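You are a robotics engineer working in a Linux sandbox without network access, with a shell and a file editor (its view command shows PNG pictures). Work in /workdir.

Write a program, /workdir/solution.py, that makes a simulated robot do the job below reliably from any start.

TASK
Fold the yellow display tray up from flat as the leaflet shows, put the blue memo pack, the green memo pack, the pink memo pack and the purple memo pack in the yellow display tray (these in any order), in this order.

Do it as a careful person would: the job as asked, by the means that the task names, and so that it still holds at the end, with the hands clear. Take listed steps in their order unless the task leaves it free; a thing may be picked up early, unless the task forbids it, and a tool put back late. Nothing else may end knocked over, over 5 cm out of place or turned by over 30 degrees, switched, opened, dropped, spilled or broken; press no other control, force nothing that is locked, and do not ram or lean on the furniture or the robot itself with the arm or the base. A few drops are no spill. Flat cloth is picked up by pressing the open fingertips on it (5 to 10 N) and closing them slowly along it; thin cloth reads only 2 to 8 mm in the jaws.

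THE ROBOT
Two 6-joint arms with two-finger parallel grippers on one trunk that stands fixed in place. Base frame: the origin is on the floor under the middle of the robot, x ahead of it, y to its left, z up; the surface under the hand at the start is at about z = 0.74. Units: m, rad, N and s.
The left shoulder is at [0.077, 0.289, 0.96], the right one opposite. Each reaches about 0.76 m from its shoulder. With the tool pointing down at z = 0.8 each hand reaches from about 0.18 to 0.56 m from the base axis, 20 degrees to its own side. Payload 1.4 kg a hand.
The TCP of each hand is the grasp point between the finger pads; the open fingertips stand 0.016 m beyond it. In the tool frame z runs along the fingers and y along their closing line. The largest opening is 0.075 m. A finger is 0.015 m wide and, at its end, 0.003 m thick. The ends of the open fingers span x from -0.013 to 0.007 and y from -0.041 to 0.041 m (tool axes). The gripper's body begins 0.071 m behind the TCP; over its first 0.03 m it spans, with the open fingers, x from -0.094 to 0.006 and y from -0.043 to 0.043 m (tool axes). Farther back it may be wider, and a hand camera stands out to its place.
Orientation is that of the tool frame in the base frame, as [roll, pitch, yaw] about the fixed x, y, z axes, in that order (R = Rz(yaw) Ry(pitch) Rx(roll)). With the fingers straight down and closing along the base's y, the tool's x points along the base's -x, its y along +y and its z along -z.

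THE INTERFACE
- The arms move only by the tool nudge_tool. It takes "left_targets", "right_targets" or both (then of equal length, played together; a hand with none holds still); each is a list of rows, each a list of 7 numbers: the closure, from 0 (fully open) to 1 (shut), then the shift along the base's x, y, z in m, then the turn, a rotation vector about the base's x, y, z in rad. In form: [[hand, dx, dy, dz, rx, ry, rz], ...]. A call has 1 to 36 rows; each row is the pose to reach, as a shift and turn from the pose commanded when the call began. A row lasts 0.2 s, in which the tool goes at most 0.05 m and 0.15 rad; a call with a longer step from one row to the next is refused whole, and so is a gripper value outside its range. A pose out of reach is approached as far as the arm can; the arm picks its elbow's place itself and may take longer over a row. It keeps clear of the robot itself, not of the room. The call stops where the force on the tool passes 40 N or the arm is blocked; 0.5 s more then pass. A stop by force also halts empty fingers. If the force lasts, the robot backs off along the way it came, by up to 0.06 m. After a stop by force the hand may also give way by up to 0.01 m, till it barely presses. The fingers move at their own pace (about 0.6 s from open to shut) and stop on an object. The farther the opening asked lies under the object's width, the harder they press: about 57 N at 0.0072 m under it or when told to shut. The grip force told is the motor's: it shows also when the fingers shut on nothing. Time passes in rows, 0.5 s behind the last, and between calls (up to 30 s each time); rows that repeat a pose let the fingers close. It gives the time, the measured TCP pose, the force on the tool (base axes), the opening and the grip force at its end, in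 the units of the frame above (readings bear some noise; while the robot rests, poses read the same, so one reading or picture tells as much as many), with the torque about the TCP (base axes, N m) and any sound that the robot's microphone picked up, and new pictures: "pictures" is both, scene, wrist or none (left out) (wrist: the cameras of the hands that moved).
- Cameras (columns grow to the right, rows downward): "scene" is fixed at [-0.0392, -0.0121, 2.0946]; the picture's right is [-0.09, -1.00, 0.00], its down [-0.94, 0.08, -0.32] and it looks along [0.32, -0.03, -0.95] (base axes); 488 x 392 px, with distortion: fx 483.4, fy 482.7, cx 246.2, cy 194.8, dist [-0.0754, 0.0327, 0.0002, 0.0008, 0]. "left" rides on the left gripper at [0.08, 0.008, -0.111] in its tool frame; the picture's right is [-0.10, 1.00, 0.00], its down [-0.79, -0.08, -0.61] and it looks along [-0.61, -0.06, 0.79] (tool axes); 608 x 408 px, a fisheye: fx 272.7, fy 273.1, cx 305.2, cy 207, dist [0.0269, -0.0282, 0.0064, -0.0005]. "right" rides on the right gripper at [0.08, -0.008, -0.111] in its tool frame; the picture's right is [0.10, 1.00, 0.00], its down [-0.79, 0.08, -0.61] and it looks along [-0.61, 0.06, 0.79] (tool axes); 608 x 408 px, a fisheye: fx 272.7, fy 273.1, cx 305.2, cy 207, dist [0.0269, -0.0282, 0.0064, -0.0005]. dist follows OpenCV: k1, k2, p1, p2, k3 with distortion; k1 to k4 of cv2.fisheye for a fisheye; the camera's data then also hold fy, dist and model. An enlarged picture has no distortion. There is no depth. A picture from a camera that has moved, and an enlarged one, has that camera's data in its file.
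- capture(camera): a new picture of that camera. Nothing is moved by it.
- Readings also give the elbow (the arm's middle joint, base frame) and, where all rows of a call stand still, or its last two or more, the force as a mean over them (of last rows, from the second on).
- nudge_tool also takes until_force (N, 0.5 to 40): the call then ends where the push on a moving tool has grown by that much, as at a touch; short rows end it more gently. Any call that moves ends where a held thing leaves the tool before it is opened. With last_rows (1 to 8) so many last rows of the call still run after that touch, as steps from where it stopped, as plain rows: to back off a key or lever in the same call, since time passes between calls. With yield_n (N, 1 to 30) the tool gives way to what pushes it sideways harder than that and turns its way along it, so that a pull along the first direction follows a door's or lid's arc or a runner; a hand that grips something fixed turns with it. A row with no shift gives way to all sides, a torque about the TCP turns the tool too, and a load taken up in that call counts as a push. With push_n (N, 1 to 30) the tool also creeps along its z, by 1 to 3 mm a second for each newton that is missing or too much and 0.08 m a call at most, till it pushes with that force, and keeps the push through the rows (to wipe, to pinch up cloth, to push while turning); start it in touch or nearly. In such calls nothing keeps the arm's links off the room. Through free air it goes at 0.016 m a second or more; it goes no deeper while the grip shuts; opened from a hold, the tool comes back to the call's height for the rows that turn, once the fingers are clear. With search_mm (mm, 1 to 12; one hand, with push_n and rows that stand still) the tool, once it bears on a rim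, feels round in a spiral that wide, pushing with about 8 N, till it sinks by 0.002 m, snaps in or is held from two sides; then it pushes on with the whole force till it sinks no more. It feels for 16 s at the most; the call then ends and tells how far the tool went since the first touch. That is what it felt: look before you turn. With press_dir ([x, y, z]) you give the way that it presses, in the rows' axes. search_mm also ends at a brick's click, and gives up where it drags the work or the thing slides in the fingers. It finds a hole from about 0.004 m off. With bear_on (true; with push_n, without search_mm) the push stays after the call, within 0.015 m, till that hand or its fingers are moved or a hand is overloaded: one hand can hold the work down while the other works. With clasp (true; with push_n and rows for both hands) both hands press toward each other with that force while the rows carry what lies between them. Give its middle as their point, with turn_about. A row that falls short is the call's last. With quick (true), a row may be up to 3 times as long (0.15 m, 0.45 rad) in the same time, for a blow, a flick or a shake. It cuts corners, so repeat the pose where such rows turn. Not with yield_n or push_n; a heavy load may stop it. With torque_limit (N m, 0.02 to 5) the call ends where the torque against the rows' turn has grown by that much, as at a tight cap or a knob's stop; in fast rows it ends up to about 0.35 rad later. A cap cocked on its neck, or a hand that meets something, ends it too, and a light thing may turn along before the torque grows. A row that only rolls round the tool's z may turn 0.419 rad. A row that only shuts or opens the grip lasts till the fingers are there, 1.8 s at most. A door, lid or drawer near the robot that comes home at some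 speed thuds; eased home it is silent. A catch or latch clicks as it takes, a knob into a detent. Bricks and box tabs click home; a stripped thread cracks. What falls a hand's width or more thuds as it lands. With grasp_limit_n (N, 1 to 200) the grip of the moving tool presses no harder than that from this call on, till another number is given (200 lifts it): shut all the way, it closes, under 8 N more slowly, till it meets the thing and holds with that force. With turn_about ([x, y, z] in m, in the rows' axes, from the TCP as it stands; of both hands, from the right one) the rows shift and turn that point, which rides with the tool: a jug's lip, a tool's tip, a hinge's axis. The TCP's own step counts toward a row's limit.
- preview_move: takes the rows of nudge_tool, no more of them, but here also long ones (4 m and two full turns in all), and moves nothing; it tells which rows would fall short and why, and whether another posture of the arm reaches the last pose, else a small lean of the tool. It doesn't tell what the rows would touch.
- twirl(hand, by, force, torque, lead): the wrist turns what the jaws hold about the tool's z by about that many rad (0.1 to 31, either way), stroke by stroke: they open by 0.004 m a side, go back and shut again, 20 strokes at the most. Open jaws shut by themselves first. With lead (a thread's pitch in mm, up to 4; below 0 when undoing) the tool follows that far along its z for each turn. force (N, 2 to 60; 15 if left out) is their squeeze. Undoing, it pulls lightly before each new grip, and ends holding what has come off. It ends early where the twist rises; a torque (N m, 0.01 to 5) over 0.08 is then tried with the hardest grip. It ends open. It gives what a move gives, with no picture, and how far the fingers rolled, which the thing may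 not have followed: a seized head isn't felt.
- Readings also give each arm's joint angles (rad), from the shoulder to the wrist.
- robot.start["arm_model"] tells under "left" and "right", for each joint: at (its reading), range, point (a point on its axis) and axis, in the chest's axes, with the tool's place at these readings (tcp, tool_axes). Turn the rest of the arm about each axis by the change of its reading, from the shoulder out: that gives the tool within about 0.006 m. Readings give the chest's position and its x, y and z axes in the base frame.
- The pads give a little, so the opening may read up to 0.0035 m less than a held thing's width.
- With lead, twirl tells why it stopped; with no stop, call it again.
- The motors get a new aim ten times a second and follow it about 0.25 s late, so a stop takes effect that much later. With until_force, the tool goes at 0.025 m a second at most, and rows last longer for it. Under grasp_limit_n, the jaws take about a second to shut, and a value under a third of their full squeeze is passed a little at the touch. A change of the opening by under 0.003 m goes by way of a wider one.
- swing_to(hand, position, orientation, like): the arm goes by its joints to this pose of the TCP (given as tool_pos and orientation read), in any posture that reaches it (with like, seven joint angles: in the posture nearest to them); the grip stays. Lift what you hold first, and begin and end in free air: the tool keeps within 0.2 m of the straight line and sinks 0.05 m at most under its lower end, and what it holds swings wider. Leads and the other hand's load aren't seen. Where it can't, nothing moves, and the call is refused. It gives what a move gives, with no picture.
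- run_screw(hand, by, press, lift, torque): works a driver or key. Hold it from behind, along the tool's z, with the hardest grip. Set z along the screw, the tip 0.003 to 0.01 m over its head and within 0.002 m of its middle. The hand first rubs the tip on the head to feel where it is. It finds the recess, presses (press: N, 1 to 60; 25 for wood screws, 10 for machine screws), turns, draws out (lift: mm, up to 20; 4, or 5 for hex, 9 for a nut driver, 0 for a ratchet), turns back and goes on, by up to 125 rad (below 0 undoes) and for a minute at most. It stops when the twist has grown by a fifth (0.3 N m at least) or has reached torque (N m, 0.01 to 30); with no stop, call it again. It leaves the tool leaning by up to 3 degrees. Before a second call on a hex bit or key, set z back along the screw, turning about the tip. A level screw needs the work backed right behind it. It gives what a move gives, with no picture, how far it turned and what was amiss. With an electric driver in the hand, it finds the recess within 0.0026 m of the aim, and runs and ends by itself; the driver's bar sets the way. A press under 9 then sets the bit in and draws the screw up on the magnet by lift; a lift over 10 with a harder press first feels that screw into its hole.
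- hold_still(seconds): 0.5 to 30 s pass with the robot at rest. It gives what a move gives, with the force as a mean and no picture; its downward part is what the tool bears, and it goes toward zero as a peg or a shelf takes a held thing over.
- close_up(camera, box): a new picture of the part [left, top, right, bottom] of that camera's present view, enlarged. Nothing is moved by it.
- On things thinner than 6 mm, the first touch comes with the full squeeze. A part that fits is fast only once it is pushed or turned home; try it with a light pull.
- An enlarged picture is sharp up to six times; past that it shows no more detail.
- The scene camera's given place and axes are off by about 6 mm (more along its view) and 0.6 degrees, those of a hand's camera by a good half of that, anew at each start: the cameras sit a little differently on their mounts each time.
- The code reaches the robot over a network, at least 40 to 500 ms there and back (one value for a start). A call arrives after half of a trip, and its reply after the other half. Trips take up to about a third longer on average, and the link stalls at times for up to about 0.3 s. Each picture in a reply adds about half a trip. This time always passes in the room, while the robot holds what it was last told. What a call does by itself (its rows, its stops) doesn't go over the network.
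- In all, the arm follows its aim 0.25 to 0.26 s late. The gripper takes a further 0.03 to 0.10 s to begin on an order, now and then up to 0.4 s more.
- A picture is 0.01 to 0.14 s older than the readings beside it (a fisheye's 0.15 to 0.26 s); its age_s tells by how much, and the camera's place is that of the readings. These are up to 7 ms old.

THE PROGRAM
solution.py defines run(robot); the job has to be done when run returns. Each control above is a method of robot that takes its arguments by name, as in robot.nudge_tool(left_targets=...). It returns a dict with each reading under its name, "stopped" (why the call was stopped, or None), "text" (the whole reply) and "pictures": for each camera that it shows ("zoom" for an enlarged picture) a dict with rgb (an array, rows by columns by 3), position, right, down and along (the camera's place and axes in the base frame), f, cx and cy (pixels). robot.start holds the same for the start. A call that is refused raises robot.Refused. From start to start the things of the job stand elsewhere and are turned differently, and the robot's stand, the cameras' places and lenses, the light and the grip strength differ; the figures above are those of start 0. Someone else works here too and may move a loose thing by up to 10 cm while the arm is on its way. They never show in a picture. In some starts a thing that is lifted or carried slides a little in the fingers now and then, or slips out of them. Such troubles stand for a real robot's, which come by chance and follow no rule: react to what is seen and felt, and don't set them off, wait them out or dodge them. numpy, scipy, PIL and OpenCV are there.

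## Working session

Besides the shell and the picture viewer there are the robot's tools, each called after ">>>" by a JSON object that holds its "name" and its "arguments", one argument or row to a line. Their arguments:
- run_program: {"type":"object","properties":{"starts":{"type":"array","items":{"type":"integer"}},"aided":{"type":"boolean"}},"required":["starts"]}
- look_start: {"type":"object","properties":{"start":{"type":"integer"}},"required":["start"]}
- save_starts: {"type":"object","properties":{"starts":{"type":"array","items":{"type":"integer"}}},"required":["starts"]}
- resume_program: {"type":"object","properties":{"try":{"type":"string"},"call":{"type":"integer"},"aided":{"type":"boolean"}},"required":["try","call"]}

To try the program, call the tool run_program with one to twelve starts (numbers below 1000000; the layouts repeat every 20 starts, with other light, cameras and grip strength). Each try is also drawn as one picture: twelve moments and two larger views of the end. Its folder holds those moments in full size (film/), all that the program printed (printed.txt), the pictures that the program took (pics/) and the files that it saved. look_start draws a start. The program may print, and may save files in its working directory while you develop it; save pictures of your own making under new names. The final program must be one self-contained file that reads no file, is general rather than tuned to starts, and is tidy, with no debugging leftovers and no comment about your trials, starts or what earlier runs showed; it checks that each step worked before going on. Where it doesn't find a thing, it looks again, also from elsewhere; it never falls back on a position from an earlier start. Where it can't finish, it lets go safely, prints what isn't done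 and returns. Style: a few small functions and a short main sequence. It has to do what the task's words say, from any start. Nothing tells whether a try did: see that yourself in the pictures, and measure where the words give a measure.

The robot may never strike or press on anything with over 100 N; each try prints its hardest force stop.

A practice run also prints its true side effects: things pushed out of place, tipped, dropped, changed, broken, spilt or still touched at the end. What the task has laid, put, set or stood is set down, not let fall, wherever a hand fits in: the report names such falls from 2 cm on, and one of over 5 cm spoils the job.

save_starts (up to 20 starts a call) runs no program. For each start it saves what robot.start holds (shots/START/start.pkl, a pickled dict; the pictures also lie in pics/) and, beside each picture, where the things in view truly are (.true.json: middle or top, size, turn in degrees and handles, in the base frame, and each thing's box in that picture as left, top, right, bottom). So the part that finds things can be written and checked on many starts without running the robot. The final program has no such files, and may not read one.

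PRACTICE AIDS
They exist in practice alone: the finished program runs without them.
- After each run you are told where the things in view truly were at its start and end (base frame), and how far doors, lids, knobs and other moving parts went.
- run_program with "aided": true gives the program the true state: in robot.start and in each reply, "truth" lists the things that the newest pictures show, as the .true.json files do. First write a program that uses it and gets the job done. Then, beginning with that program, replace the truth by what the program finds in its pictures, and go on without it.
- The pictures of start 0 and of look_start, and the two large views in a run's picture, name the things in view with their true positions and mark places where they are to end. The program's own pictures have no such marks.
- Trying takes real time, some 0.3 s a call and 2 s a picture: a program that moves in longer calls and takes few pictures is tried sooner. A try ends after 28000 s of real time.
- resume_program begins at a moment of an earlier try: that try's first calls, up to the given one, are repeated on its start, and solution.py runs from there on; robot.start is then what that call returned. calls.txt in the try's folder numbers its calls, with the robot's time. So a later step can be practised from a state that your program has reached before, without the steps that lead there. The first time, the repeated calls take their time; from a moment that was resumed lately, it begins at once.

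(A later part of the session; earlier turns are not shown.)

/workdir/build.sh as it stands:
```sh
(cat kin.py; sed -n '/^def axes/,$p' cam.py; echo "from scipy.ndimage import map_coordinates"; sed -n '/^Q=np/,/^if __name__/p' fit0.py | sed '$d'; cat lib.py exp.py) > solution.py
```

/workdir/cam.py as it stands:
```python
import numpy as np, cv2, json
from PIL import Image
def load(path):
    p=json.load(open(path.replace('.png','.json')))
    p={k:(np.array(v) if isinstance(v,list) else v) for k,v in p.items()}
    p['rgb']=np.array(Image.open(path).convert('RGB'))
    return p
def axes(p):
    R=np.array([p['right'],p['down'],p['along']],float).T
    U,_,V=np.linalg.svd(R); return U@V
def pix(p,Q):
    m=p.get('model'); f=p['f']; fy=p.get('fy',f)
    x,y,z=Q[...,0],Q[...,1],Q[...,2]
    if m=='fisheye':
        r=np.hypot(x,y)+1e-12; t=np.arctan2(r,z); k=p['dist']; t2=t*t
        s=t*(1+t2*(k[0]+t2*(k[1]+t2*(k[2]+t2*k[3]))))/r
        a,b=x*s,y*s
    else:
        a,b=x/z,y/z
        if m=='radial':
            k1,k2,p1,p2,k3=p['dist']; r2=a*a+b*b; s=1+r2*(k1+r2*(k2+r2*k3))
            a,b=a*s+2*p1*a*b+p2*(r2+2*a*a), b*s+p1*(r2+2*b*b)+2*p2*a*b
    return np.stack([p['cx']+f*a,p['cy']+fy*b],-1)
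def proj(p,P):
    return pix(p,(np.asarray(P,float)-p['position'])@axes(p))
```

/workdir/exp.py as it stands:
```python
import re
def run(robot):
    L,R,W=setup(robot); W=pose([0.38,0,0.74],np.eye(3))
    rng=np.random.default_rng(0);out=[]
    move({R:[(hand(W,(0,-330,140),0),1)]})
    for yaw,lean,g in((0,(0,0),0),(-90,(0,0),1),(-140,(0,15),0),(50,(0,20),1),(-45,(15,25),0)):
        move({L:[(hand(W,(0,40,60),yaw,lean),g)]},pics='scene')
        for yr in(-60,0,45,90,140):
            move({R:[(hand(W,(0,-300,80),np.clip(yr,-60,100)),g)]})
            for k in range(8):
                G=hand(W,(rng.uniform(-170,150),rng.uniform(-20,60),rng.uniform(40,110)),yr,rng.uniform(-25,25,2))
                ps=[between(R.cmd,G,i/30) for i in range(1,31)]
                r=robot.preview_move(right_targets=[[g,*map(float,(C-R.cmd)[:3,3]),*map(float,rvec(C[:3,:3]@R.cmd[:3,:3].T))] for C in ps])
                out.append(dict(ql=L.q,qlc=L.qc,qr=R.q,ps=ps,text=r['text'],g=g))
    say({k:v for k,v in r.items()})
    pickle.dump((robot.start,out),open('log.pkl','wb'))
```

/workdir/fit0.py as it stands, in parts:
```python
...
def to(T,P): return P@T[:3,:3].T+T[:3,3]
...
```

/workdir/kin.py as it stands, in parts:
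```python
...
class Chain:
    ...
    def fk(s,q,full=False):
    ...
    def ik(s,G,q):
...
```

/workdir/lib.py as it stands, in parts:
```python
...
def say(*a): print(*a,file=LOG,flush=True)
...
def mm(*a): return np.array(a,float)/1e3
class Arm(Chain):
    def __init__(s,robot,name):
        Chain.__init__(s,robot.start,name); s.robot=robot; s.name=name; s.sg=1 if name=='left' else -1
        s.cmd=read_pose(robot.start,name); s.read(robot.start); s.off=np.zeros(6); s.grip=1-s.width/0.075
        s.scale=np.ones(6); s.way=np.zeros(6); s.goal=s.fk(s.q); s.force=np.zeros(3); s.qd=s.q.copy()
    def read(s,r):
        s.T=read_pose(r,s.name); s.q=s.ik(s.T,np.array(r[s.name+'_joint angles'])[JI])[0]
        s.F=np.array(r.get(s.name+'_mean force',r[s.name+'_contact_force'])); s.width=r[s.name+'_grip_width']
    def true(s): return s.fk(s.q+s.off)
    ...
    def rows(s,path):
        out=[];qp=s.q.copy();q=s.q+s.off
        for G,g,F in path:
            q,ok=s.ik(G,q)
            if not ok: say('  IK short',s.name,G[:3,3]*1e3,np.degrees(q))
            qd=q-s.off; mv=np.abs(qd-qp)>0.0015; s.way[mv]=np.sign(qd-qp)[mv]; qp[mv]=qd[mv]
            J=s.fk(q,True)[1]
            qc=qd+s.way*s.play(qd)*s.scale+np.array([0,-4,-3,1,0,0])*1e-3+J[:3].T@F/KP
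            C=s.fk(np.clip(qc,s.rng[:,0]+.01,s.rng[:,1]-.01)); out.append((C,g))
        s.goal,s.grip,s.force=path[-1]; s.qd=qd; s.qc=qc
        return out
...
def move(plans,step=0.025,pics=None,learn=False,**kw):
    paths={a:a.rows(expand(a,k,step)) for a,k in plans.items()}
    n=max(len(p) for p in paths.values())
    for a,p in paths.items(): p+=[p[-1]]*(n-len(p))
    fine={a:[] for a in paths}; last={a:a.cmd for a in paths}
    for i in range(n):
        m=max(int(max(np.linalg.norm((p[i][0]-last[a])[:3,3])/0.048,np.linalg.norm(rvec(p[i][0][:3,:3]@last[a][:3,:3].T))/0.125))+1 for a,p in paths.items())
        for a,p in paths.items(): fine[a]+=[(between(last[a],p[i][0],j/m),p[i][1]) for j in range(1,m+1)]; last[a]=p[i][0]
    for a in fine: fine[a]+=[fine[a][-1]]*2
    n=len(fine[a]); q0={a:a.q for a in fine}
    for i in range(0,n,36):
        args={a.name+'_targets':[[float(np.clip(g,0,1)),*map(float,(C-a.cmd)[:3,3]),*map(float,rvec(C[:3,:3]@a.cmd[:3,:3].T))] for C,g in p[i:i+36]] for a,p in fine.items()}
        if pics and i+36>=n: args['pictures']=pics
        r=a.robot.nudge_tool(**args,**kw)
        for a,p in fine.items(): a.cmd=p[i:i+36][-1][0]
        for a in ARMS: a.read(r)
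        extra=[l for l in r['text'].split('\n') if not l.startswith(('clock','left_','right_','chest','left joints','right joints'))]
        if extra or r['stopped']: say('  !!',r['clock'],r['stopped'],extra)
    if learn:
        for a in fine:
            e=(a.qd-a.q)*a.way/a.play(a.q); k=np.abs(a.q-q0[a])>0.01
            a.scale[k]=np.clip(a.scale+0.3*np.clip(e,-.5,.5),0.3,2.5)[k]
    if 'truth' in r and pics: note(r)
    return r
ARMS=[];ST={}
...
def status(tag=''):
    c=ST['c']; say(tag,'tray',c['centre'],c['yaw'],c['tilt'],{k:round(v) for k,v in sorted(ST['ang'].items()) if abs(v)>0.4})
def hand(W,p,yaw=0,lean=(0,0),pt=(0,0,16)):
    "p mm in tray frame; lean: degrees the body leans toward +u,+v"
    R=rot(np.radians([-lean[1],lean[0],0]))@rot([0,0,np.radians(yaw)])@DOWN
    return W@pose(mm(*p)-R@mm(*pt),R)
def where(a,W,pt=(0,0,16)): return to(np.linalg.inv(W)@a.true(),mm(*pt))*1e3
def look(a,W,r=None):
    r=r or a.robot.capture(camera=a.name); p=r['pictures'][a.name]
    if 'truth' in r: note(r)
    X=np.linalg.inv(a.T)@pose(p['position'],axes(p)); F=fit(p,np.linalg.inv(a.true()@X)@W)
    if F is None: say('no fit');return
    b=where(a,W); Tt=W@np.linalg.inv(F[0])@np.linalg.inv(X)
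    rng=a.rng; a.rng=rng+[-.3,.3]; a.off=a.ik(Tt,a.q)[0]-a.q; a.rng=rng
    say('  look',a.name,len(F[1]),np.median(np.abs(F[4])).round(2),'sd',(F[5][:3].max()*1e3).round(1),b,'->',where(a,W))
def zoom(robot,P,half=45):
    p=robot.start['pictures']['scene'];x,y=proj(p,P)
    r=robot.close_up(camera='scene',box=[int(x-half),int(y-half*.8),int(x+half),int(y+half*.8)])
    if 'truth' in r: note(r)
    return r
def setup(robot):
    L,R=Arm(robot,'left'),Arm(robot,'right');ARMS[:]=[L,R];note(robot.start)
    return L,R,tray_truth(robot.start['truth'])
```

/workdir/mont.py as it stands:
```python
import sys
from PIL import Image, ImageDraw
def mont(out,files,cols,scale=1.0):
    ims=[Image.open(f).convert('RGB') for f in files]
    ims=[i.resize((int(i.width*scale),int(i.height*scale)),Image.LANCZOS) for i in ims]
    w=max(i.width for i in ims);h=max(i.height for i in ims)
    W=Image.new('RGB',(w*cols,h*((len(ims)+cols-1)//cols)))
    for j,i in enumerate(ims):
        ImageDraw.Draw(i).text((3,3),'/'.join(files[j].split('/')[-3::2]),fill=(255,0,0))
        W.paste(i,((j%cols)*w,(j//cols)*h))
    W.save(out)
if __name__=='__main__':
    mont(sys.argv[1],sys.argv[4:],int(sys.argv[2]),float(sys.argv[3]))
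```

```bash
cd /workdir; cat > coll.py <<'E'
def balls(ch,q,width=0.0):
    T,J,P,A=ch.fk(q,True); w=width*500
    B=[(0,s*(w+3),8,7) for s in(1,-1)]+[(-14,s*(w+4),-16,17) for s in(1,-1)]+[(x,s*(w+8),-52,18) for s in(1,-1) for x in(-8,-44,-80)]
    B+=[(x,y,-80,17) for x in(-6,-44,-82) for y in(-32,0,32)]+[(-82,0,-102,18)]+[(-44,0,z,31) for z in(-105,-135,-165,-185)]
    B+=[(x,0,-125,10) for x in(5,30,55)]+[(92,0,-126,27)]
    B=np.array(B,float)/1e3; C=list(B[:,:3]@T[:3,:3].T+T[:3,3]); r=list(B[:,3])
    w0=T[:3,:3]@[-0.044,0,-0.168]+T[:3,3]; out=A[4]*np.sign(A[4]@(P[4]-w0))
    C+=[w0+out*0.066,(P[3]+w0)/2+out*0.04,P[3]+A[3]*0.015,P[3]-A[3]*0.015]; r+=[0.036,0.033,0.036,0.036]
    d=P[3]-P[2]; up=np.cross(d,A[3]);up/=np.linalg.norm(up); e=P[2]+up*0.058+d*0.057
    for f in np.linspace(0,0.85,6): C.append(e+(P[3]-e)*f); r.append(0.038)
    for f in np.linspace(0,1,6): C.append(P[1]+(P[2]-P[1])*f); r.append(0.042)
    return np.array(C),np.array(r)
def gap(a,b,who=False):
    D=np.linalg.norm(a[0][:,None]-b[0][None],axis=2)-a[1][:,None]-b[1][None]
    return (D.min(),np.unravel_index(D.argmin(),D.shape)) if who else D.min()
E
cat > t1.py <<'E'
from kin import *
import pickle,re
exec(open('coll.py').read())
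st,o=pickle.load(open('runs/007_start16/log.pkl','rb'))
L,R=Chain(st,'left'),Chain(st,'right');res=[];free=[]
for x in o:
    m=re.search(r'\(row (\d+): ([^;]*);',x['text']); bl=balls(L,x['ql'],0.075*(1-x['g']))
    q=x['qr'];G=[]
    for C in x['ps'][:int(m[1]) if m else 30]:
        q,ok=R.ik(C,q);G.append(gap(bl,balls(R,q,0.075*(1-x['g'])),True))
    if m and 'other arm' in m[2] and len(G)>1: res.append((round(G[-1][0]*1e3),round(G[-2][0]*1e3),*map(int,G[-1][1])))
    elif not m: free.append(round(min(g[0] for g in G)*1e3))
    else: print(m[2],end=';')
print(' '.join('%d/%d(%d,%d)'%r for r in sorted(res)));print(sorted(free))
E
python3 t1.py
```

```text
joint 4 at its end (1 is at the shoulder);the arm would meet the robot's body;joint 4 at its end (1 is at the shoulder);joint 4 at its end (1 is at the shoulder);joint 4 at its end (1 is at the shoulder);joint 4 at its end (1 is at the shoulder);joint 4 at its end (1 is at the shoulder);joint 4 at its end (1 is at the shoulder);joint 4 at its end (1 is at the shoulder);the arm can't take that pose from this posture;joint 4 at its end (1 is at the shoulder);joint 4 at its end (1 is at the shoulder);joint 4 at its end (1 is at the shoulder);the arm can't take that pose from this posture;joint 4 at its end (1 is at the shoulder);joint 4 at its end (1 is at the shoulder);joint 4 at its end (1 is at the shoulder);the arm can't take that pose from this posture;joint 4 at its end (1 is at the shoulder);joint 4 at its end (1 is at the shoulder);joint 4 at its end (1 is at the shoulder);the arm would meet the robot's body;joint 4 at its end (1 is at the shoulder);joint 4 at its end (1 is at the shoulder);-42/-38(20,27) -38/-28(20,27) -37/-28(21,27) -36/-31(19,27) -34/-38(27,10) -32/-21(27,28) -31/-26(28,27) -31/-25(21,27) -30/-19(8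,6) -29/-25(20,6) -29/-24(8,9) -27/-29(9,5) -27/-17(28,27) -27/-16(5,9) -26/-30(9,12) -25/-26(18,16) -25/-12(21,27) -24/-23(21,27) -24/-21(20,27) -24/-19(2,2) -24/-17(13,16) -24/-15(5,6) -24/-15(9,11) -24/-14(6,9) -24/-12(28,28) -23/-33(19,27) -23/-30(7,8) -23/-26(9,17) -23/-14(21,27) -22/-18(21,27) -22/-14(8,6) -21/-26(8,17) -21/-25(8,6) -21/-23(20,27) -20/-23(15,9) -20/-20(17,6) -20/-19(16,8) -20/-17(6,7) -19/-14(9,7) -19/-11(8,6) -18/-23(20,9) -18/-18(4,2) -18/-10(8,9) -17/-22(13,6) -17/-15(21,27) -17/-13(5,6) -17/-6(28,28) -16/-16(16,12) -16/-13(27,21) -16/-12(9,6) -16/-10(28,21) -16/-9(6,17) -16/-3(28,28) -15/-24(9,16) -15/-22(6,9) -15/-13(28,28) -15/-7(18,9) -15/-5(18,9) -14/-5(28,28) -14/-2(9,5) -13/-14(16,12) -13/-5(2,4) -13/-3(28,28) -13/-1(28,28) -13/1(28,28) -12/-10(28,28) -12/-8(28,24) -12/-7(28,19) -12/-6(8,2) -12/-2(28,28) -12/-1(24,27) -12/4(28,28) -11/-7(9,4) -11/-5(28,22) -11/-4(6,17) -11/-1(28,28) -11/0(28,28) -10/-7(28,18) -10/-5(28,28) -10/-2(28,28) -10/2(28,28) -9/-3(28,21) -9/-3(28,28) -9/1(28,28) -9/1(28,28) -8/-4(16,12) -8/-1(28,28) -8/0(7,4) -8/0(28,28) -8/1(28,28) -8/2(28,28) -8/3(28,28) -7/0(28,28) -7/3(9,9) -7/3(28,28) -7/3(28,28) -6/1(28,28) -6/3(9,2) -6/5(28,28) -6/5(29,28) -5/-9(7,7) -5/0(28,28) -5/3(29,28) -5/4(28,28) -5/5(28,28) -5/7(28,28) -4/2(28,22) -4/5(28,21) -4/5(29,28) -4/9(28,28) -4/10(28,28) -3/4(28,28) -3/9(28,28) -3/9(28,28) -3/10(28,28) -2/-5(10,7) -2/4(28,28) -2/6(28,28) -2/9(28,28) -1/8(28,28) -1/10(28,28) -1/10(31,28) 0/9(31,28) 0/14(28,28) 2/5(23,28) 2/11(28,28) 2/14(28,28) 2/14(28,28) 3/-1(3,3) 3/11(9,28) 3/14(28,28) 5/7(23,28) 5/12(31,28) 6/16(9,6) 7/8(18,12) 7/14(28,28) 9/17(28,28) 17/20(7,9) 35/45(43,30)
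[-31, -31, -30, -29, -28, -27, -26, -22, -21, -17, -15, -10, -9, -5, -2, 0, 5, 10, 11, 13, 13, 14, 16, 20, 25, 25, 38, 41, 48, 51, 51, 52, 53, 64, 109, 122, 126]
```

```bash
cd /workdir
sed -i 's/cat lib.py exp.py/cat coll.py lib.py exp.py/' build.sh
python3 - <<'E'
s=open('lib.py').read()
s=s.replace("out=[];qp=s.q.copy();q=s.q+s.off","out=[];qp=s.q.copy();q=s.q+s.off;s.qs=[];bad=0")
s=s.replace("if not ok: say('  IK short',s.name,G[:3,3]*1e3,np.degrees(q))","if not ok and not bad: bad=1;say('  IK short',s.name,G[:3,3]*1e3,np.degrees(q))")
s=s.replace("out.append((C,g))","out.append((C,g)); s.qs.append((qc,0.075*(1-g)))")
s=s.replace("s.qd=s.q.copy()","s.qd=s.q.copy(); s.qc=s.q.copy()")
s=s.replace("    fine={a:[] for","""    gs=[gap(*[balls(a,*(a.qs[min(i,len(a.qs)-1)] if a in paths else (a.qc,a.width))) for a in ARMS],True) for i in range(n)]
    i=int(np.argmin([g[0] for g in gs]))
    if gs[i][0]<0.01: say('  GAP',round(gs[i][0]*1e3),*map(int,gs[i][1]),'row',i,'of',n)
    fine={a:[] for""")
s=s.replace("def look(a,W,r=None):\n","def look(a,W,r=None):\n    if hasattr(a.robot,'fake'): return\n")
s=s.replace("def zoom(robot,P,half=45):\n","def zoom(robot,P,half=45):\n    if hasattr(robot,'fake'): return\n")
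s=s.replace("        if extra or r['stopped']: say('  !!',r['clock'],r['stopped'],extra)","        if extra or r['stopped']: say('  !!',r['clock'],r['stopped'],extra)\n        if r['stopped'] or 'out of reach' in r['text']: raise RuntimeError('short')")
open('lib.py','w').write(s)
E
cat > dry.py <<'E'
import sys,json,pickle,os
src=open('solution.py').read(); os.chdir('v'); exec(src); os.chdir('..')
n=int(sys.argv[1])%20
class Fake:
    fake=1
    def __init__(s):
        s.start=pickle.load(open(f'shots/{n}/start.pkl','rb')); s.start['truth']=json.load(open(f'shots/{n}/pics/000_scene.true.json'))['things']; s.r=dict(s.start,text='clock')
    def nudge_tool(s,**kw):
        for a in ARMS:
            T=a.fk(a.qd); s.r[a.name+'_tool_pos']=T[:3,3]; s.r[a.name+'_orientation']=Rot.from_matrix(T[:3,:3]).as_euler('xyz'); s.r[a.name+'_joint angles']=np.insert(a.qd,2,0); s.r[a.name+'_grip_width']=0.075*(1-a.grip)
        return s.r
    def hold_still(s,**kw): return s.r
    def capture(s,**kw): return s.r
run(Fake())
L=open('v/log.txt').read().split('\n')
print('\n'.join(l+'   <- '+L[i+1][:30] for i,l in enumerate(L) if 'GAP' in l or 'IK' in l) or 'dry ok')
E
python3 - <<'E'
s=open('exp.py').read()
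s=s.replace("(0,75,40),0,(0,10)","(10,75,40),-90,(0,22)").replace("(0,70,12),0","(10,70,12),-90,(0,22)").replace("(0,70,3),0","(10,70,3),-90,(0,22)").replace("-70,150),45,(0,0)","-120,150),45,(-15,-10)").replace("-70","-90")
open('exp.py','w').write(s)
E
sh build.sh; python3 dry.py 16
```

```text
Traceback (most recent call last):
  File "/workdir/dry.py", line 14, in <module>
    run(Fake())
    ~~~^^^^^^^^
  File "<string>", line 236, in run
AttributeError: 'Fake' object has no attribute 'preview_move'
```

```bash
cd /workdir; cat > exp.py <<'E'
def run(robot):
    L,R,W=setup(robot)
    H=lambda z:hand(W,(10,70,z),-90,(0,22))
    K=lambda u,z:hand(W,(u,-90,z),90,(-25,0))
    move({L:[(H(40),0)],R:[(hand(W,(-160,-140,150),45,(-15,-10)),1),K(-160,25)]},learn=True)
    look(L,W);look(R,W)
    move({L:[H(12)],R:[K(-158,8)]},0.01,learn=True)
    look(L,W);look(R,W)
    say(L.F,R.F,np.degrees(R.q))
    for f in(0,3,6,9):
        move({L:[(H(3),None,(0,0,-f))],R:[(K(-158,0),None,(0,0,-f/3))]},0.004)
        say(f,where(L,W),L.F,where(R,W),R.F)
    look(L,W);look(R,W)
    P=to(W,mm(-135,-90,15))
    for u in(-150,-144,-138,-130):
        move({R:[(K(u,0),None,(0,0,-3))]},0.002)
        say(u,where(L,W),L.F,where(R,W),R.F); zoom(robot,P);status()
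    for u,z in((-130,4),(-128,12),(-122,25),(-105,35),(-90,35)):
        move({R:[K(u,z)]},0.002)
        say(u,z,where(L,W),L.F,where(R,W),R.F); zoom(robot,P);status()
    move({R:[K(-160,35)]},0.005);zoom(robot,P);status()
    robot.hold_still(seconds=20);zoom(robot,P);status()
E
sh build.sh; python3 dry.py 16
```

```text
dry ok
```

>>> {"name": "run_program", "arguments": {
  "starts": [16],
  "aided": true
}}

```text
start 16: the program ran to its end; ended at 57 s after 17 calls; force stops 0; side effects: display is still touched; picture: runs/008_start16/film.png
truly, at the start (base frame, m): yellow display tray middle [0.447, 0.046, 0.741], turned -110.0 degrees; blue memo pack middle [0.389, 0.402, 0.754], turned 148.0 degrees; yellow display tray inside top [0.451, 0.045, 0.743], turned -110.0 degrees; green memo pack middle [0.572, 0.364, 0.754], turned 176.0 degrees; pink memo pack middle [0.42, -0.288, 0.754], turned 175.0 degrees; purple memo pack middle [0.597, -0.352, 0.754], turned 61.0 degrees; yellow display tray left front ear middle [0.387, 0.238, 0.741], turned to 0.0 degrees (shut 90.0, open 0.0); yellow display tray front wall middle [0.331, 0.088, 0.741], turned to 0.0 degrees (shut 90.0, open 0.0); yellow display tray right front ear middle [0.278, -0.063, 0.741], turned to 0.0 degrees (shut 90.0, open 0.0); yellow display tray right inner wall middle [0.38, -0.139, 0.741], turned to 0.0 degrees (shut 90.0, open 0.0); yellow display tray right wall top middle [0.389, -0.113, 0.741], turned to 0.0 degrees (shut 90.0, open 0.0); yellow display tray right outer wall middle [0.398, -0.088, 0.741], turned to 0.0 degrees (shut 90.0, open 0.0); yellow display tray left outer wall middle [0.495, 0.181, 0.741], turned to 0.0 degrees (shut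 90.0, open 0.0); yellow display tray left wall top middle [0.505, 0.206, 0.741], turned to 0.0 degrees (shut 90.0, open 0.0); yellow display tray left inner wall middle [0.514, 0.232, 0.741], turned to 0.0 degrees (shut 90.0, open 0.0); yellow display tray right back ear middle [0.507, -0.145, 0.741], turned to 0.0 degrees (shut 90.0, open 0.0)
truly, at the end (base frame, m): yellow display tray middle [0.451, 0.043, 0.741], turned -108.0 degrees; blue memo pack middle [0.389, 0.402, 0.754], turned 148.0 degrees; yellow display tray inside top [0.455, 0.042, 0.743], turned -108.0 degrees; green memo pack middle [0.572, 0.364, 0.754], turned 176.0 degrees; pink memo pack middle [0.42, -0.288, 0.754], turned 175.0 degrees; purple memo pack middle [0.597, -0.352, 0.754], turned 61.0 degrees; yellow display tray left outer wall middle [0.496, 0.179, 0.742], turned to 0.0 degrees (shut 90.0, open 0.0); yellow display tray left wall top middle [0.505, 0.205, 0.742], turned to -0.0 degrees (shut 90.0, open 0.0); yellow display tray front wall middle [0.334, 0.082, 0.742], turned to 0.0 degrees (shut 90.0, open 0.0); yellow display tray right front ear middle [0.286, -0.07, 0.742], turned to -0.0 degrees (shut 90.0, open 0.0); yellow display tray left inner wall middle [0.513, 0.23, 0.742], turned to -0.0 degrees (shut 90.0, open 0.0); yellow display tray left back ear middle [0.617, 0.157, 0.742], turned to 0.0 degrees (shut 90.0, open 0.0); yellow display tray back wall middle [0.568, 0.005, 0.742], turned to 0.1 degrees (shut 90.0, open 0.0); yellow display tray left front ear middle [0.386, 0.233, 0.742], turned to 0.0 degrees (shut 90.0, open 0.0); yellow display tray right outer wall middle [0.407, -0.092, 0.742], turned to 0.0 degrees (shut 90.0, open 0.0); yellow display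 tray right wall top middle [0.398, -0.118, 0.742], turned to 0.0 degrees (shut 90.0, open 0.0)
truly, parts that move: yellow display tray left front ear turns from 90 (shut) to 0 (open) degrees: 0 at the start, 0 to 0 on the way, 0 at the end; yellow display tray front wall turns from 90 (shut) to 0 (open) degrees: 0 at the start, 0 to 0.1 on the way, 0 at the end; yellow display tray right front ear turns from 90 (shut) to 0 (open) degrees: 0 at the start, 0 to 0 on the way, -0 at the end; yellow display tray right inner wall turns from 90 (shut) to 0 (open) degrees: 0 at the start, 0 to 0 on the way, 0 at the end; yellow display tray right wall top turns from 90 (shut) to 0 (open) degrees: 0 at the start, 0 to 0 on the way, 0 at the end; yellow display tray right outer wall turns from 90 (shut) to 0 (open) degrees: 0 at the start, 0 to 0 on the way, 0 at the end; yellow display tray left outer wall turns from 90 (shut) to 0 (open) degrees: 0 at the start, 0 to 0.1 on the way, 0 at the end; yellow display tray left wall top turns from 90 (shut) to 0 (open) degrees: 0 at the start, 0 to 0 on the way, -0 at the end
```

```bash
cd /workdir; D=$(ls -d runs/* | tail -1); cat $D/log.txt; python3 mont.py v/a.png 4 0.8 $D/pics/*zoom.png
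```

```text
[ 0.3 -0.4  1.8] [-0.6  0.5  1.9] [ 68.6  46.5  95.2  38.  115.1  -1.7]
0 [10.  68.7  7. ] [0.1 0.4 3.6] [-158.9  -90.5    7.4] [-1.9  2.4  7.4]
3 [10.3 71.2  6.4] [-0.6 -0.6  7.2] [-158.5  -90.5    7.3] [-2.1  0.7  8.2]
6 [ 9.8 68.7  5.7] [ 2.4  0.3 12.1] [-159.3  -90.6    6.9] [-0.8  0.4  9.1]
9 [10.  71.3  4.8] [ 0.9 -0.3 14.7] [-158.7  -90.6    7.1] [-2.   1.1 10.2]
-150 [10.1 71.3  4.8] [ 0.7 -0.3 14.2] [-158.7  -90.5    6.6] [-4.6  2.  12.4]
 tray [0.447, 0.046, 0.741] -110.0 0 {}
-144 [10.2 71.3  4.7] [ 0.8 -0.3 13.8] [-157.2  -90.4    6.7] [-7.3  3.1 12. ]
 tray [0.447, 0.046, 0.741] -110.0 0 {}
-138 [10.2 71.3  4.7] [ 0.8 -0.2 13.8] [-156.7  -90.6    6.7] [-9.1  4.4 15.3]
 tray [0.447, 0.046, 0.741] -110.0 0 {}
-130 [10.2 71.3  4.7] [ 0.2 -0.2 14.1] [-156.2  -90.5    6.6] [-10.4   4.   16.2]
 tray [0.447, 0.046, 0.741] -110.0 0 {}
-130 4 [12.3 71.2  4.7] [ 0.5 -0.2 12.6] [-135.5  -95.8    7.9] [ 0.2  4.1 -1.1]
 tray [0.447, 0.046, 0.741] -110.0 0 {}
-128 12 [12.4 71.2  4.6] [-0.  -0.5 13.9] [-129.   -91.4   12.4] [-0.9 -0.1 -2.2]
 tray [0.447, 0.046, 0.741] -110.0 0 {}
-122 25 [12.4 71.2  4.6] [ 0.   0.1 14. ] [-124.   -90.3   23.8] [-0.7  0.3 -3.1]
 tray [0.447, 0.046, 0.741] -110.0 0 {}
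-105 35 [12.5 71.1  4.6] [ 0.1 -0.6 13.7] [-106.3  -90.9   33.1] [-0.7  0.1 -2.6]
 tray [0.447, 0.046, 0.741] -110.0 0 {}
-90 35 [12.5 71.1  4.6] [ 0.1 -0.2 13.9] [-91.2 -88.4  34.6] [-2.4 -3.6  1.2]
 tray [0.447, 0.046, 0.741] -110.0 0 {}
 tray [0.447, 0.046, 0.741] -110.0 0 {}
 tray [0.447, 0.046, 0.741] -110.0 0 {}Traceback (most recent call last):
  File "/workdir/mont.py", line 13, in <module>
    mont(sys.argv[1],sys.argv[4:],int(sys.argv[2]),float(sys.argv[3]))
    ~~~~^^^^^^^^^^^^^^^^^^^^^^^^^^^^^^^^^^^^^^^^^^^^^^^^^^^^^^^^^^^^^^
  File "/workdir/mont.py", line 4, in mont
    ims=[Image.open(f).convert('RGB') for f in files]
         ~~~~~~~~~~^^^
    fp = builtins.open(filename, "rb")
FileNotFoundError: [Errno 2] No such file or directory: 'runs/008_start16/pics/*zoom.png'
```

View /workdir/v/a.png

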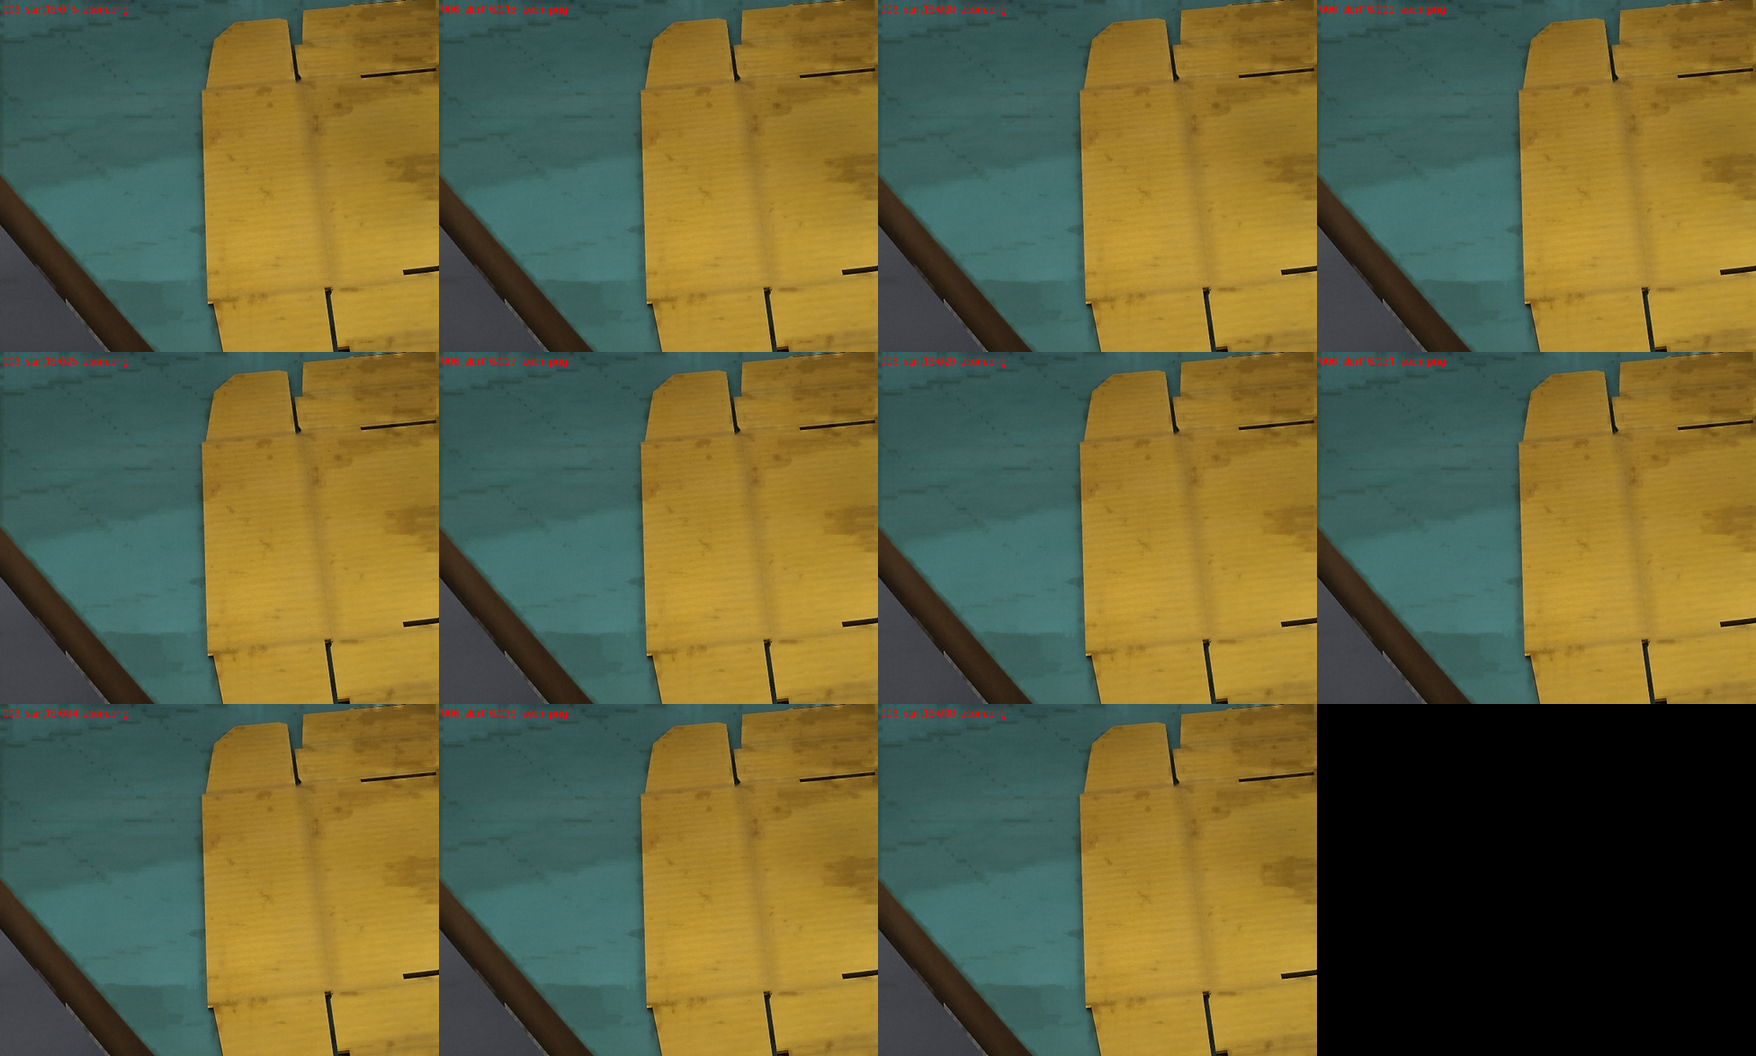

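```bash
cd /workdir; sed -i "s/hasattr(a.robot,'fake')/'fake' in ST/; s/hasattr(robot,'fake')/'fake' in ST/" lib.py; sed -i "s/^run(Fake())/ST['fake']=1;run(Fake())/" dry.py; sed -i "s/(0,0,-3))\]},0.002/(0,0,-0.5))]},0.002/; s/-f\/3/-f\/6/" exp.py; sh build.sh
cat > show.sh <<'E'
D=$(ls -d runs/* | tail -1); cat $D/log.txt; rm -f v/a.png; python3 mont.py v/a.png ${1:-4} ${2:-0.8} $D/pics/*zoom.png
E
```

```text
(no output)
```

>>> {"name": "run_program", "arguments": {
  "starts": [16],
  "aided": true
}}

```text
start 16: the program ran to its end; ended at 59 s after 34 calls; force stops 0; side effects: display is still touched; picture: runs/009_start16/film.png
truly, at the start (base frame, m): yellow display tray middle [0.447, 0.046, 0.741], turned -110.0 degrees; blue memo pack middle [0.389, 0.402, 0.754], turned 148.0 degrees; yellow display tray inside top [0.451, 0.045, 0.743], turned -110.0 degrees; green memo pack middle [0.572, 0.364, 0.754], turned 176.0 degrees; pink memo pack middle [0.42, -0.288, 0.754], turned 175.0 degrees; purple memo pack middle [0.597, -0.352, 0.754], turned 61.0 degrees; yellow display tray left front ear middle [0.387, 0.238, 0.741], turned to 0.0 degrees (shut 90.0, open 0.0); yellow display tray front wall middle [0.331, 0.088, 0.741], turned to 0.0 degrees (shut 90.0, open 0.0); yellow display tray right front ear middle [0.278, -0.063, 0.741], turned to 0.0 degrees (shut 90.0, open 0.0); yellow display tray right inner wall middle [0.38, -0.139, 0.741], turned to 0.0 degrees (shut 90.0, open 0.0); yellow display tray right wall top middle [0.389, -0.113, 0.741], turned to 0.0 degrees (shut 90.0, open 0.0); yellow display tray right outer wall middle [0.398, -0.088, 0.741], turned to 0.0 degrees (shut 90.0, open 0.0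); yellow display tray left outer wall middle [0.495, 0.181, 0.741], turned to 0.0 degrees (shut 90.0, open 0.0); yellow display tray left wall top middle [0.505, 0.206, 0.741], turned to 0.0 degrees (shut 90.0, open 0.0); yellow display tray left inner wall middle [0.514, 0.232, 0.741], turned to 0.0 degrees (shut 90.0, open 0.0); yellow display tray right back ear middle [0.507, -0.145, 0.741], turned to 0.0 degrees (shut 90.0, open 0.0)
truly, at the end (base frame, m): yellow display tray middle [0.453, 0.045, 0.741], turned -107.0 degrees; blue memo pack middle [0.389, 0.402, 0.754], turned 148.0 degrees; yellow display tray inside top [0.457, 0.044, 0.743], turned -107.0 degrees; green memo pack middle [0.572, 0.364, 0.754], turned 176.0 degrees; pink memo pack middle [0.42, -0.288, 0.754], turned 175.0 degrees; purple memo pack middle [0.597, -0.352, 0.754], turned 61.0 degrees; yellow display tray left outer wall middle [0.495, 0.181, 0.742], turned to 0.0 degrees (shut 90.0, open 0.0); yellow display tray left wall top middle [0.503, 0.208, 0.742], turned to -0.0 degrees (shut 90.0, open 0.0); yellow display tray front wall middle [0.335, 0.082, 0.741], turned to 0.0 degrees (shut 90.0, open 0.0); yellow display tray right front ear middle [0.289, -0.071, 0.742], turned to -0.0 degrees (shut 90.0, open 0.0); yellow display tray left inner wall middle [0.511, 0.233, 0.742], turned to -0.0 degrees (shut 90.0, open 0.0); yellow display tray left back ear middle [0.617, 0.162, 0.742], turned to 0.0 degrees (shut 90.0, open 0.0); yellow display tray back wall middle [0.571, 0.009, 0.742], turned to 0.0 degrees (shut 90.0, open 0.0); yellow display tray left front ear middle [0.384, 0.234, 0.742], turned to 0.1 degrees (shut 90.0, open 0.0); yellow display tray right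 outer wall middle [0.411, -0.091, 0.742], turned to 0.0 degrees (shut 90.0, open 0.0); yellow display tray right wall top middle [0.402, -0.117, 0.742], turned to -0.0 degrees (shut 90.0, open 0.0)
truly, parts that move: yellow display tray left front ear turns from 90 (shut) to 0 (open) degrees: 0 at the start, 0 to 0.1 on the way, 0.1 at the end; yellow display tray front wall turns from 90 (shut) to 0 (open) degrees: 0 at the start, 0 to 0.1 on the way, 0 at the end; yellow display tray right front ear turns from 90 (shut) to 0 (open) degrees: 0 at the start, 0 to 0 on the way, -0 at the end; yellow display tray right inner wall turns from 90 (shut) to 0 (open) degrees: 0 at the start, 0 to 0 on the way, 0 at the end; yellow display tray right wall top turns from 90 (shut) to 0 (open) degrees: 0 at the start, 0 to 0 on the way, -0 at the end; yellow display tray right outer wall turns from 90 (shut) to 0 (open) degrees: 0 at the start, 0 to 0 on the way, 0 at the end; yellow display tray left outer wall turns from 90 (shut) to 0 (open) degrees: 0 at the start, 0 to 0.1 on the way, 0 at the end; yellow display tray left wall top turns from 90 (shut) to 0 (open) degrees: 0 at the start, 0 to 0 on the way, -0 at the end
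```

```bash
cd /workdir; sh show.sh 4 0.7
```

```text
  look left 164 0.09 sd 0.9 [ 9.9 68.9 39.8] -> [ 7.9 68.7 35.5]
  look right 154 0.13 sd 1.0 [-161.5  -90.2   24.4] -> [-164.2  -94.5   17.4]
  look left 145 0.1 sd 0.5 [ 8.  71.   9.5] -> [ 5.9 70.8  9.9]
  look right 144 0.1 sd 1.3 [-157.4  -95.2    5.9] -> [-159.2  -94.1    6.1]
[ 0.7 -0.9  1. ] [-0.7 -1.4  1.8] [ 68.7  47.1  93.4  40.2 116.6  -1. ]
0 [ 7.6 68.2  4.1] [-1.6  0.8  1.8] [-158.9  -88.2    1.4] [-1.8 -3.7  1.4]
3 [ 8.  71.5  1.3] [-1.1 -0.4  4.2] [-159.3  -88.8    1.1] [-0.3  2.7  5.2]
6 [ 8.4 68.2  3.3] [0.4 0.1 1.5] [-159.3  -88.8    1. ] [-1.2  2.9  6.7]
9 [ 7.7 70.9  0.4] [-4.   1.2  9. ] [-159.5  -88.6    1.1] [-0.7  2.6  6.2]
  look left 142 0.1 sd 1.0 [ 7.7 70.9  0.4] -> [ 8.4 70.3  2.5]
  look right 143 0.15 sd 1.5 [-159.5  -88.6    1.1] -> [-158.4  -88.6    0.4]
-150 [ 8.4 70.3  2.5] [-4.2  1.7 10.5] [-157.4  -88.     1.1] [-0.6  5.2  0.4]
 tray [0.447, 0.046, 0.741] -110.0 0 {}
-144 [ 8.5 70.2  2.5] [-4.3  1.3  9.5] [-156.7  -88.4    0.4] [-5.6  4.2  6.9]
 tray [0.447, 0.046, 0.741] -110.0 0 {}
-138 [ 8.5 70.2  2.4] [-4.1  1.3  9.7] [-155.9  -88.3    0.5] [-6.8  5.4  8. ]
 tray [0.447, 0.046, 0.741] -110.0 0 {}
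-130 [ 8.6 70.2  2.4] [-4.1  0.8  9.7] [-155.5  -88.2    0.2] [-9.3  5.5 10.3]
 tray [0.447, 0.046, 0.741] -110.0 0 {}
-130 4 [10.9 70.4  2.4] [-2.1  0.5  8.5] [-136.5  -93.6    1.8] [-0.4  4.5 -2.2]
 tray [0.453, 0.045, 0.741] -107.0 0 {}
-128 12 [10.9 70.4  2.4] [-2.3  0.4  9.9] [-129.5  -92.     9.8] [ 1.3  4.1 -2.5]
 tray [0.453, 0.045, 0.741] -107.0 0 {}
-122 25 [10.9 70.4  2.4] [-2.   0.2 10.2] [-123.1  -90.5   23.5] [-0.7 -0.1 -2.6]
 tray [0.453, 0.045, 0.741] -107.0 0 {}
-105 35 [11.  70.4  2.4] [-2.   0.6 10.2] [-106.9  -91.1   33.1] [-0.6  0.1 -2.9]
 tray [0.453, 0.045, 0.741] -107.0 0 {}
-90 35 [11.  70.4  2.4] [-2.1  0.6 10.4] [-91.5 -89.4  34.8] [-2.5 -3.3  1.1]
 tray [0.453, 0.045, 0.741] -107.0 0 {}
 tray [0.453, 0.045, 0.741] -107.0 0 {}
 tray [0.453, 0.045, 0.741] -107.0 0 {}
```

View /workdir/v/a.png

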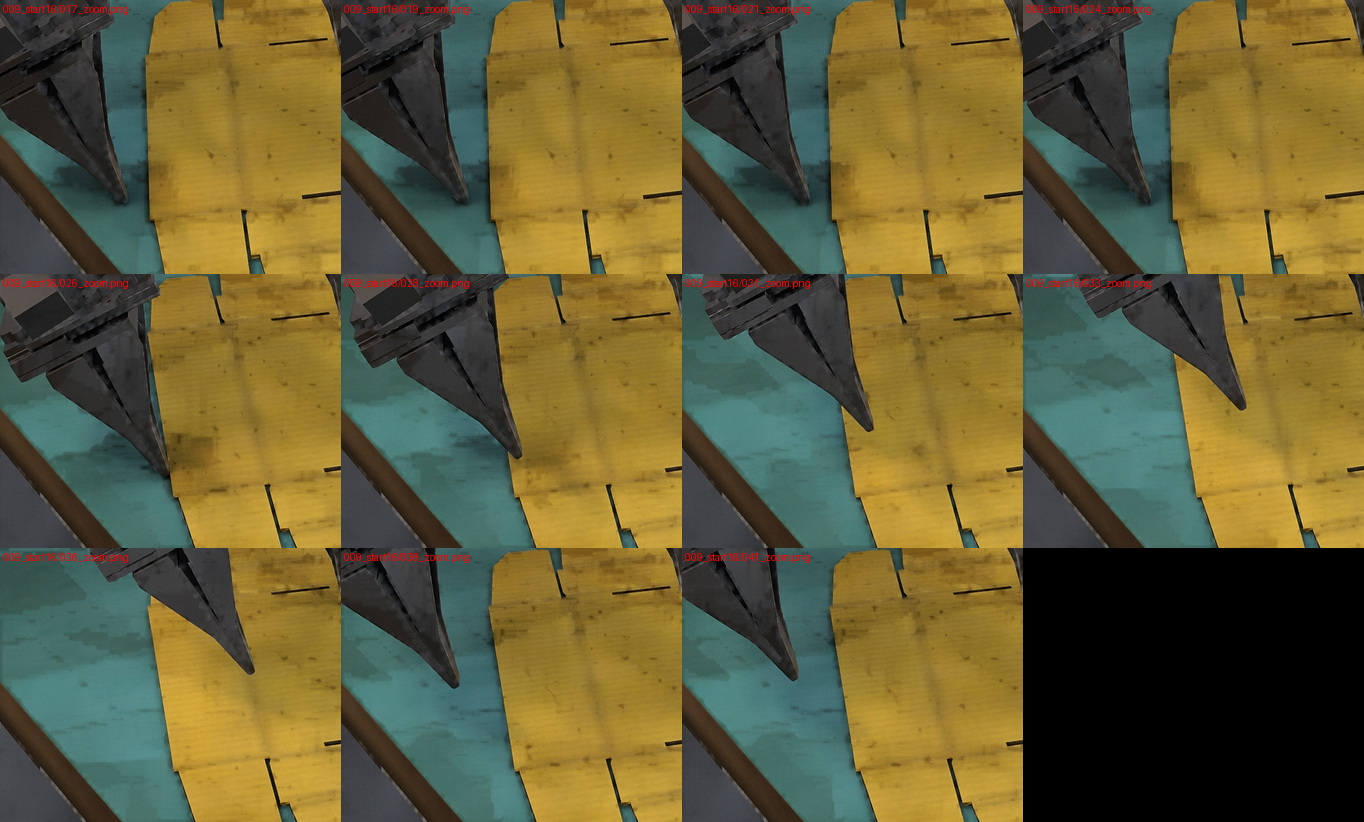

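```bash
cd /workdir
cat > exp.py <<'E'
def run(robot):
    L,R,W=setup(robot)
    def K(u,z,w,lean,f=0): return (hand(W,(u,-50,z),90,(lean,0),(0,-w/2-1.5,16)),1-w/75,(0,0,-f))
    def rep(t):
        w=R.width*500+1.5;say(t,where(R,W,(0,w,16)),where(R,W,(0,-w,16)),R.F,R.width); zoom(robot,P,55);status()
    P=to(W,mm(-115,-50,20))
    move({L:[hand(W,(-100,300,200))],R:[K(-77,30,75,-3)]},learn=True)
    look(R,W)
    move({R:[K(-77,12,75,-3)]},0.01,learn=True)
    look(R,W)
    move({R:[K(-77,3,75,-3),K(-77,3,75,-3,10)]},0.005);rep('down')
    move({R:[K(-80,3,66,-3,10)]},0.002);rep('shut')
    for lean,w in((3,64),(8,63),(15,62),(25,60),(35,57)):
        move({R:[K(-81,3,w,lean,10)]},0.002);rep(lean)
    move({R:[K(-81,3,75,35,10)]},0.002);rep('open')
    move({R:[K(-81,60,75,35,0)]},0.01);rep('up')
    robot.hold_still(seconds=20);rep('wait')
E
sh build.sh; python3 dry.py 16
```

```text
  IK short right [339.3  31.8 773.3] [ 41.6  76.5  36.5  82.5  59.7 -33.6]   <- 35 [-130.3  -50.1   32.8] [-80
  IK short right [338.   32.3 774.3] [ 41.7  90.5   7.7  88.   59.7 -33.4]   <- open [-139.6  -39.9   41.4] [-
  IK short right [332.4  34.3 788. ] [ 42.3  81.4  23.3  88.   59.5 -32.8]   <- up [-134.6  -30.4   96.7] [-67
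```

>>> {"name": "run_program", "arguments": {
  "starts": [16],
  "aided": true
}}

```text
start 16: the program ran to its end; ended at 45 s after 24 calls; force stops 0; side effects: none; picture: runs/010_start16/film.png
truly, at the start (base frame, m): yellow display tray middle [0.447, 0.046, 0.741], turned -110.0 degrees; blue memo pack middle [0.389, 0.402, 0.754], turned 148.0 degrees; yellow display tray inside top [0.451, 0.045, 0.743], turned -110.0 degrees; green memo pack middle [0.572, 0.364, 0.754], turned 176.0 degrees; pink memo pack middle [0.42, -0.288, 0.754], turned 175.0 degrees; purple memo pack middle [0.597, -0.352, 0.754], turned 61.0 degrees; yellow display tray left front ear middle [0.387, 0.238, 0.741], turned to 0.0 degrees (shut 90.0, open 0.0); yellow display tray front wall middle [0.331, 0.088, 0.741], turned to 0.0 degrees (shut 90.0, open 0.0); yellow display tray right front ear middle [0.278, -0.063, 0.741], turned to 0.0 degrees (shut 90.0, open 0.0); yellow display tray right inner wall middle [0.38, -0.139, 0.741], turned to 0.0 degrees (shut 90.0, open 0.0); yellow display tray right wall top middle [0.389, -0.113, 0.741], turned to 0.0 degrees (shut 90.0, open 0.0); yellow display tray right outer wall middle [0.398, -0.088, 0.741], turned to 0.0 degrees (shut 90.0, open 0.0); yellow display tray left outer wall middle [0.495, 0.181, 0.741], turned to 0.0 degrees (shut 90.0, open 0.0); yellow display tray left wall top middle [0.505, 0.206, 0.741], turned to 0.0 degrees (shut 90.0, open 0.0); yellow display tray left inner wall middle [0.514, 0.232, 0.741], turned to 0.0 degrees (shut 90.0, open 0.0); yellow display tray right back ear middle [0.507, -0.145, 0.741], turned to 0.0 degrees (shut 90.0, open 0.0)
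truly, at the end (base frame, m): yellow display tray middle [0.455, 0.05, 0.741], turned -110.0 degrees; blue memo pack middle [0.389, 0.402, 0.754], turned 148.0 degrees; yellow display tray inside top [0.458, 0.048, 0.743], turned -110.0 degrees; green memo pack middle [0.572, 0.364, 0.754], turned 176.0 degrees; pink memo pack middle [0.42, -0.288, 0.754], turned 175.0 degrees; purple memo pack middle [0.597, -0.352, 0.754], turned 61.0 degrees; yellow display tray front wall middle [0.339, 0.091, 0.742], turned to 0.1 degrees (shut 90.0, open 0.0); yellow display tray right front ear middle [0.286, -0.06, 0.742], turned to 0.1 degrees (shut 90.0, open 0.0); yellow display tray right outer wall middle [0.407, -0.085, 0.742], turned to 0.2 degrees (shut 90.0, open 0.0); yellow display tray right wall top middle [0.397, -0.11, 0.742], turned to 0.1 degrees (shut 90.0, open 0.0); yellow display tray left front ear middle [0.394, 0.241, 0.742], turned to 0.0 degrees (shut 90.0, open 0.0); yellow display tray left outer wall middle [0.503, 0.184, 0.742], turned to 0.0 degrees (shut 90.0, open 0.0); yellow display tray right inner wall middle [0.388, -0.136, 0.742], turned to 0.0 degrees (shut 90.0, open 0.0); yellow display tray left wall top middle [0.512, 0.209, 0.742], turned to -0.0 degrees (shut 90.0, open 0.0); yellow display tray back wall middle [0.571, 0.008, 0.741], turned to -0.0 degrees (shut 90.0, open 0.0); yellow display tray left inner wall middle [0.521, 0.235, 0.742], turned to -0.0 degrees (shut 90.0, open 0.0)
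truly, parts that move: yellow display tray left front ear turns from 90 (shut) to 0 (open) degrees: 0 at the start, 0 to 0.1 on the way, 0 at the end; yellow display tray front wall turns from 90 (shut) to 0 (open) degrees: 0 at the start, 0 to 0.1 on the way, 0.1 at the end; yellow display tray right front ear turns from 90 (shut) to 0 (open) degrees: 0 at the start, 0 to 0.1 on the way, 0.1 at the end; yellow display tray right inner wall turns from 90 (shut) to 0 (open) degrees: 0 at the start, 0 to 0.1 on the way, 0 at the end; yellow display tray right wall top turns from 90 (shut) to 0 (open) degrees: 0 at the start, 0 to 0.1 on the way, 0.1 at the end; yellow display tray right outer wall turns from 90 (shut) to 0 (open) degrees: 0 at the start, 0 to 0.2 on the way, 0.2 at the end; yellow display tray left outer wall turns from 90 (shut) to 0 (open) degrees: 0 at the start, 0 to 0.1 on the way, 0 at the end; yellow display tray left wall top turns from 90 (shut) to 0 (open) degrees: 0 at the start, 0 to 0 on the way, -0 at the end
```

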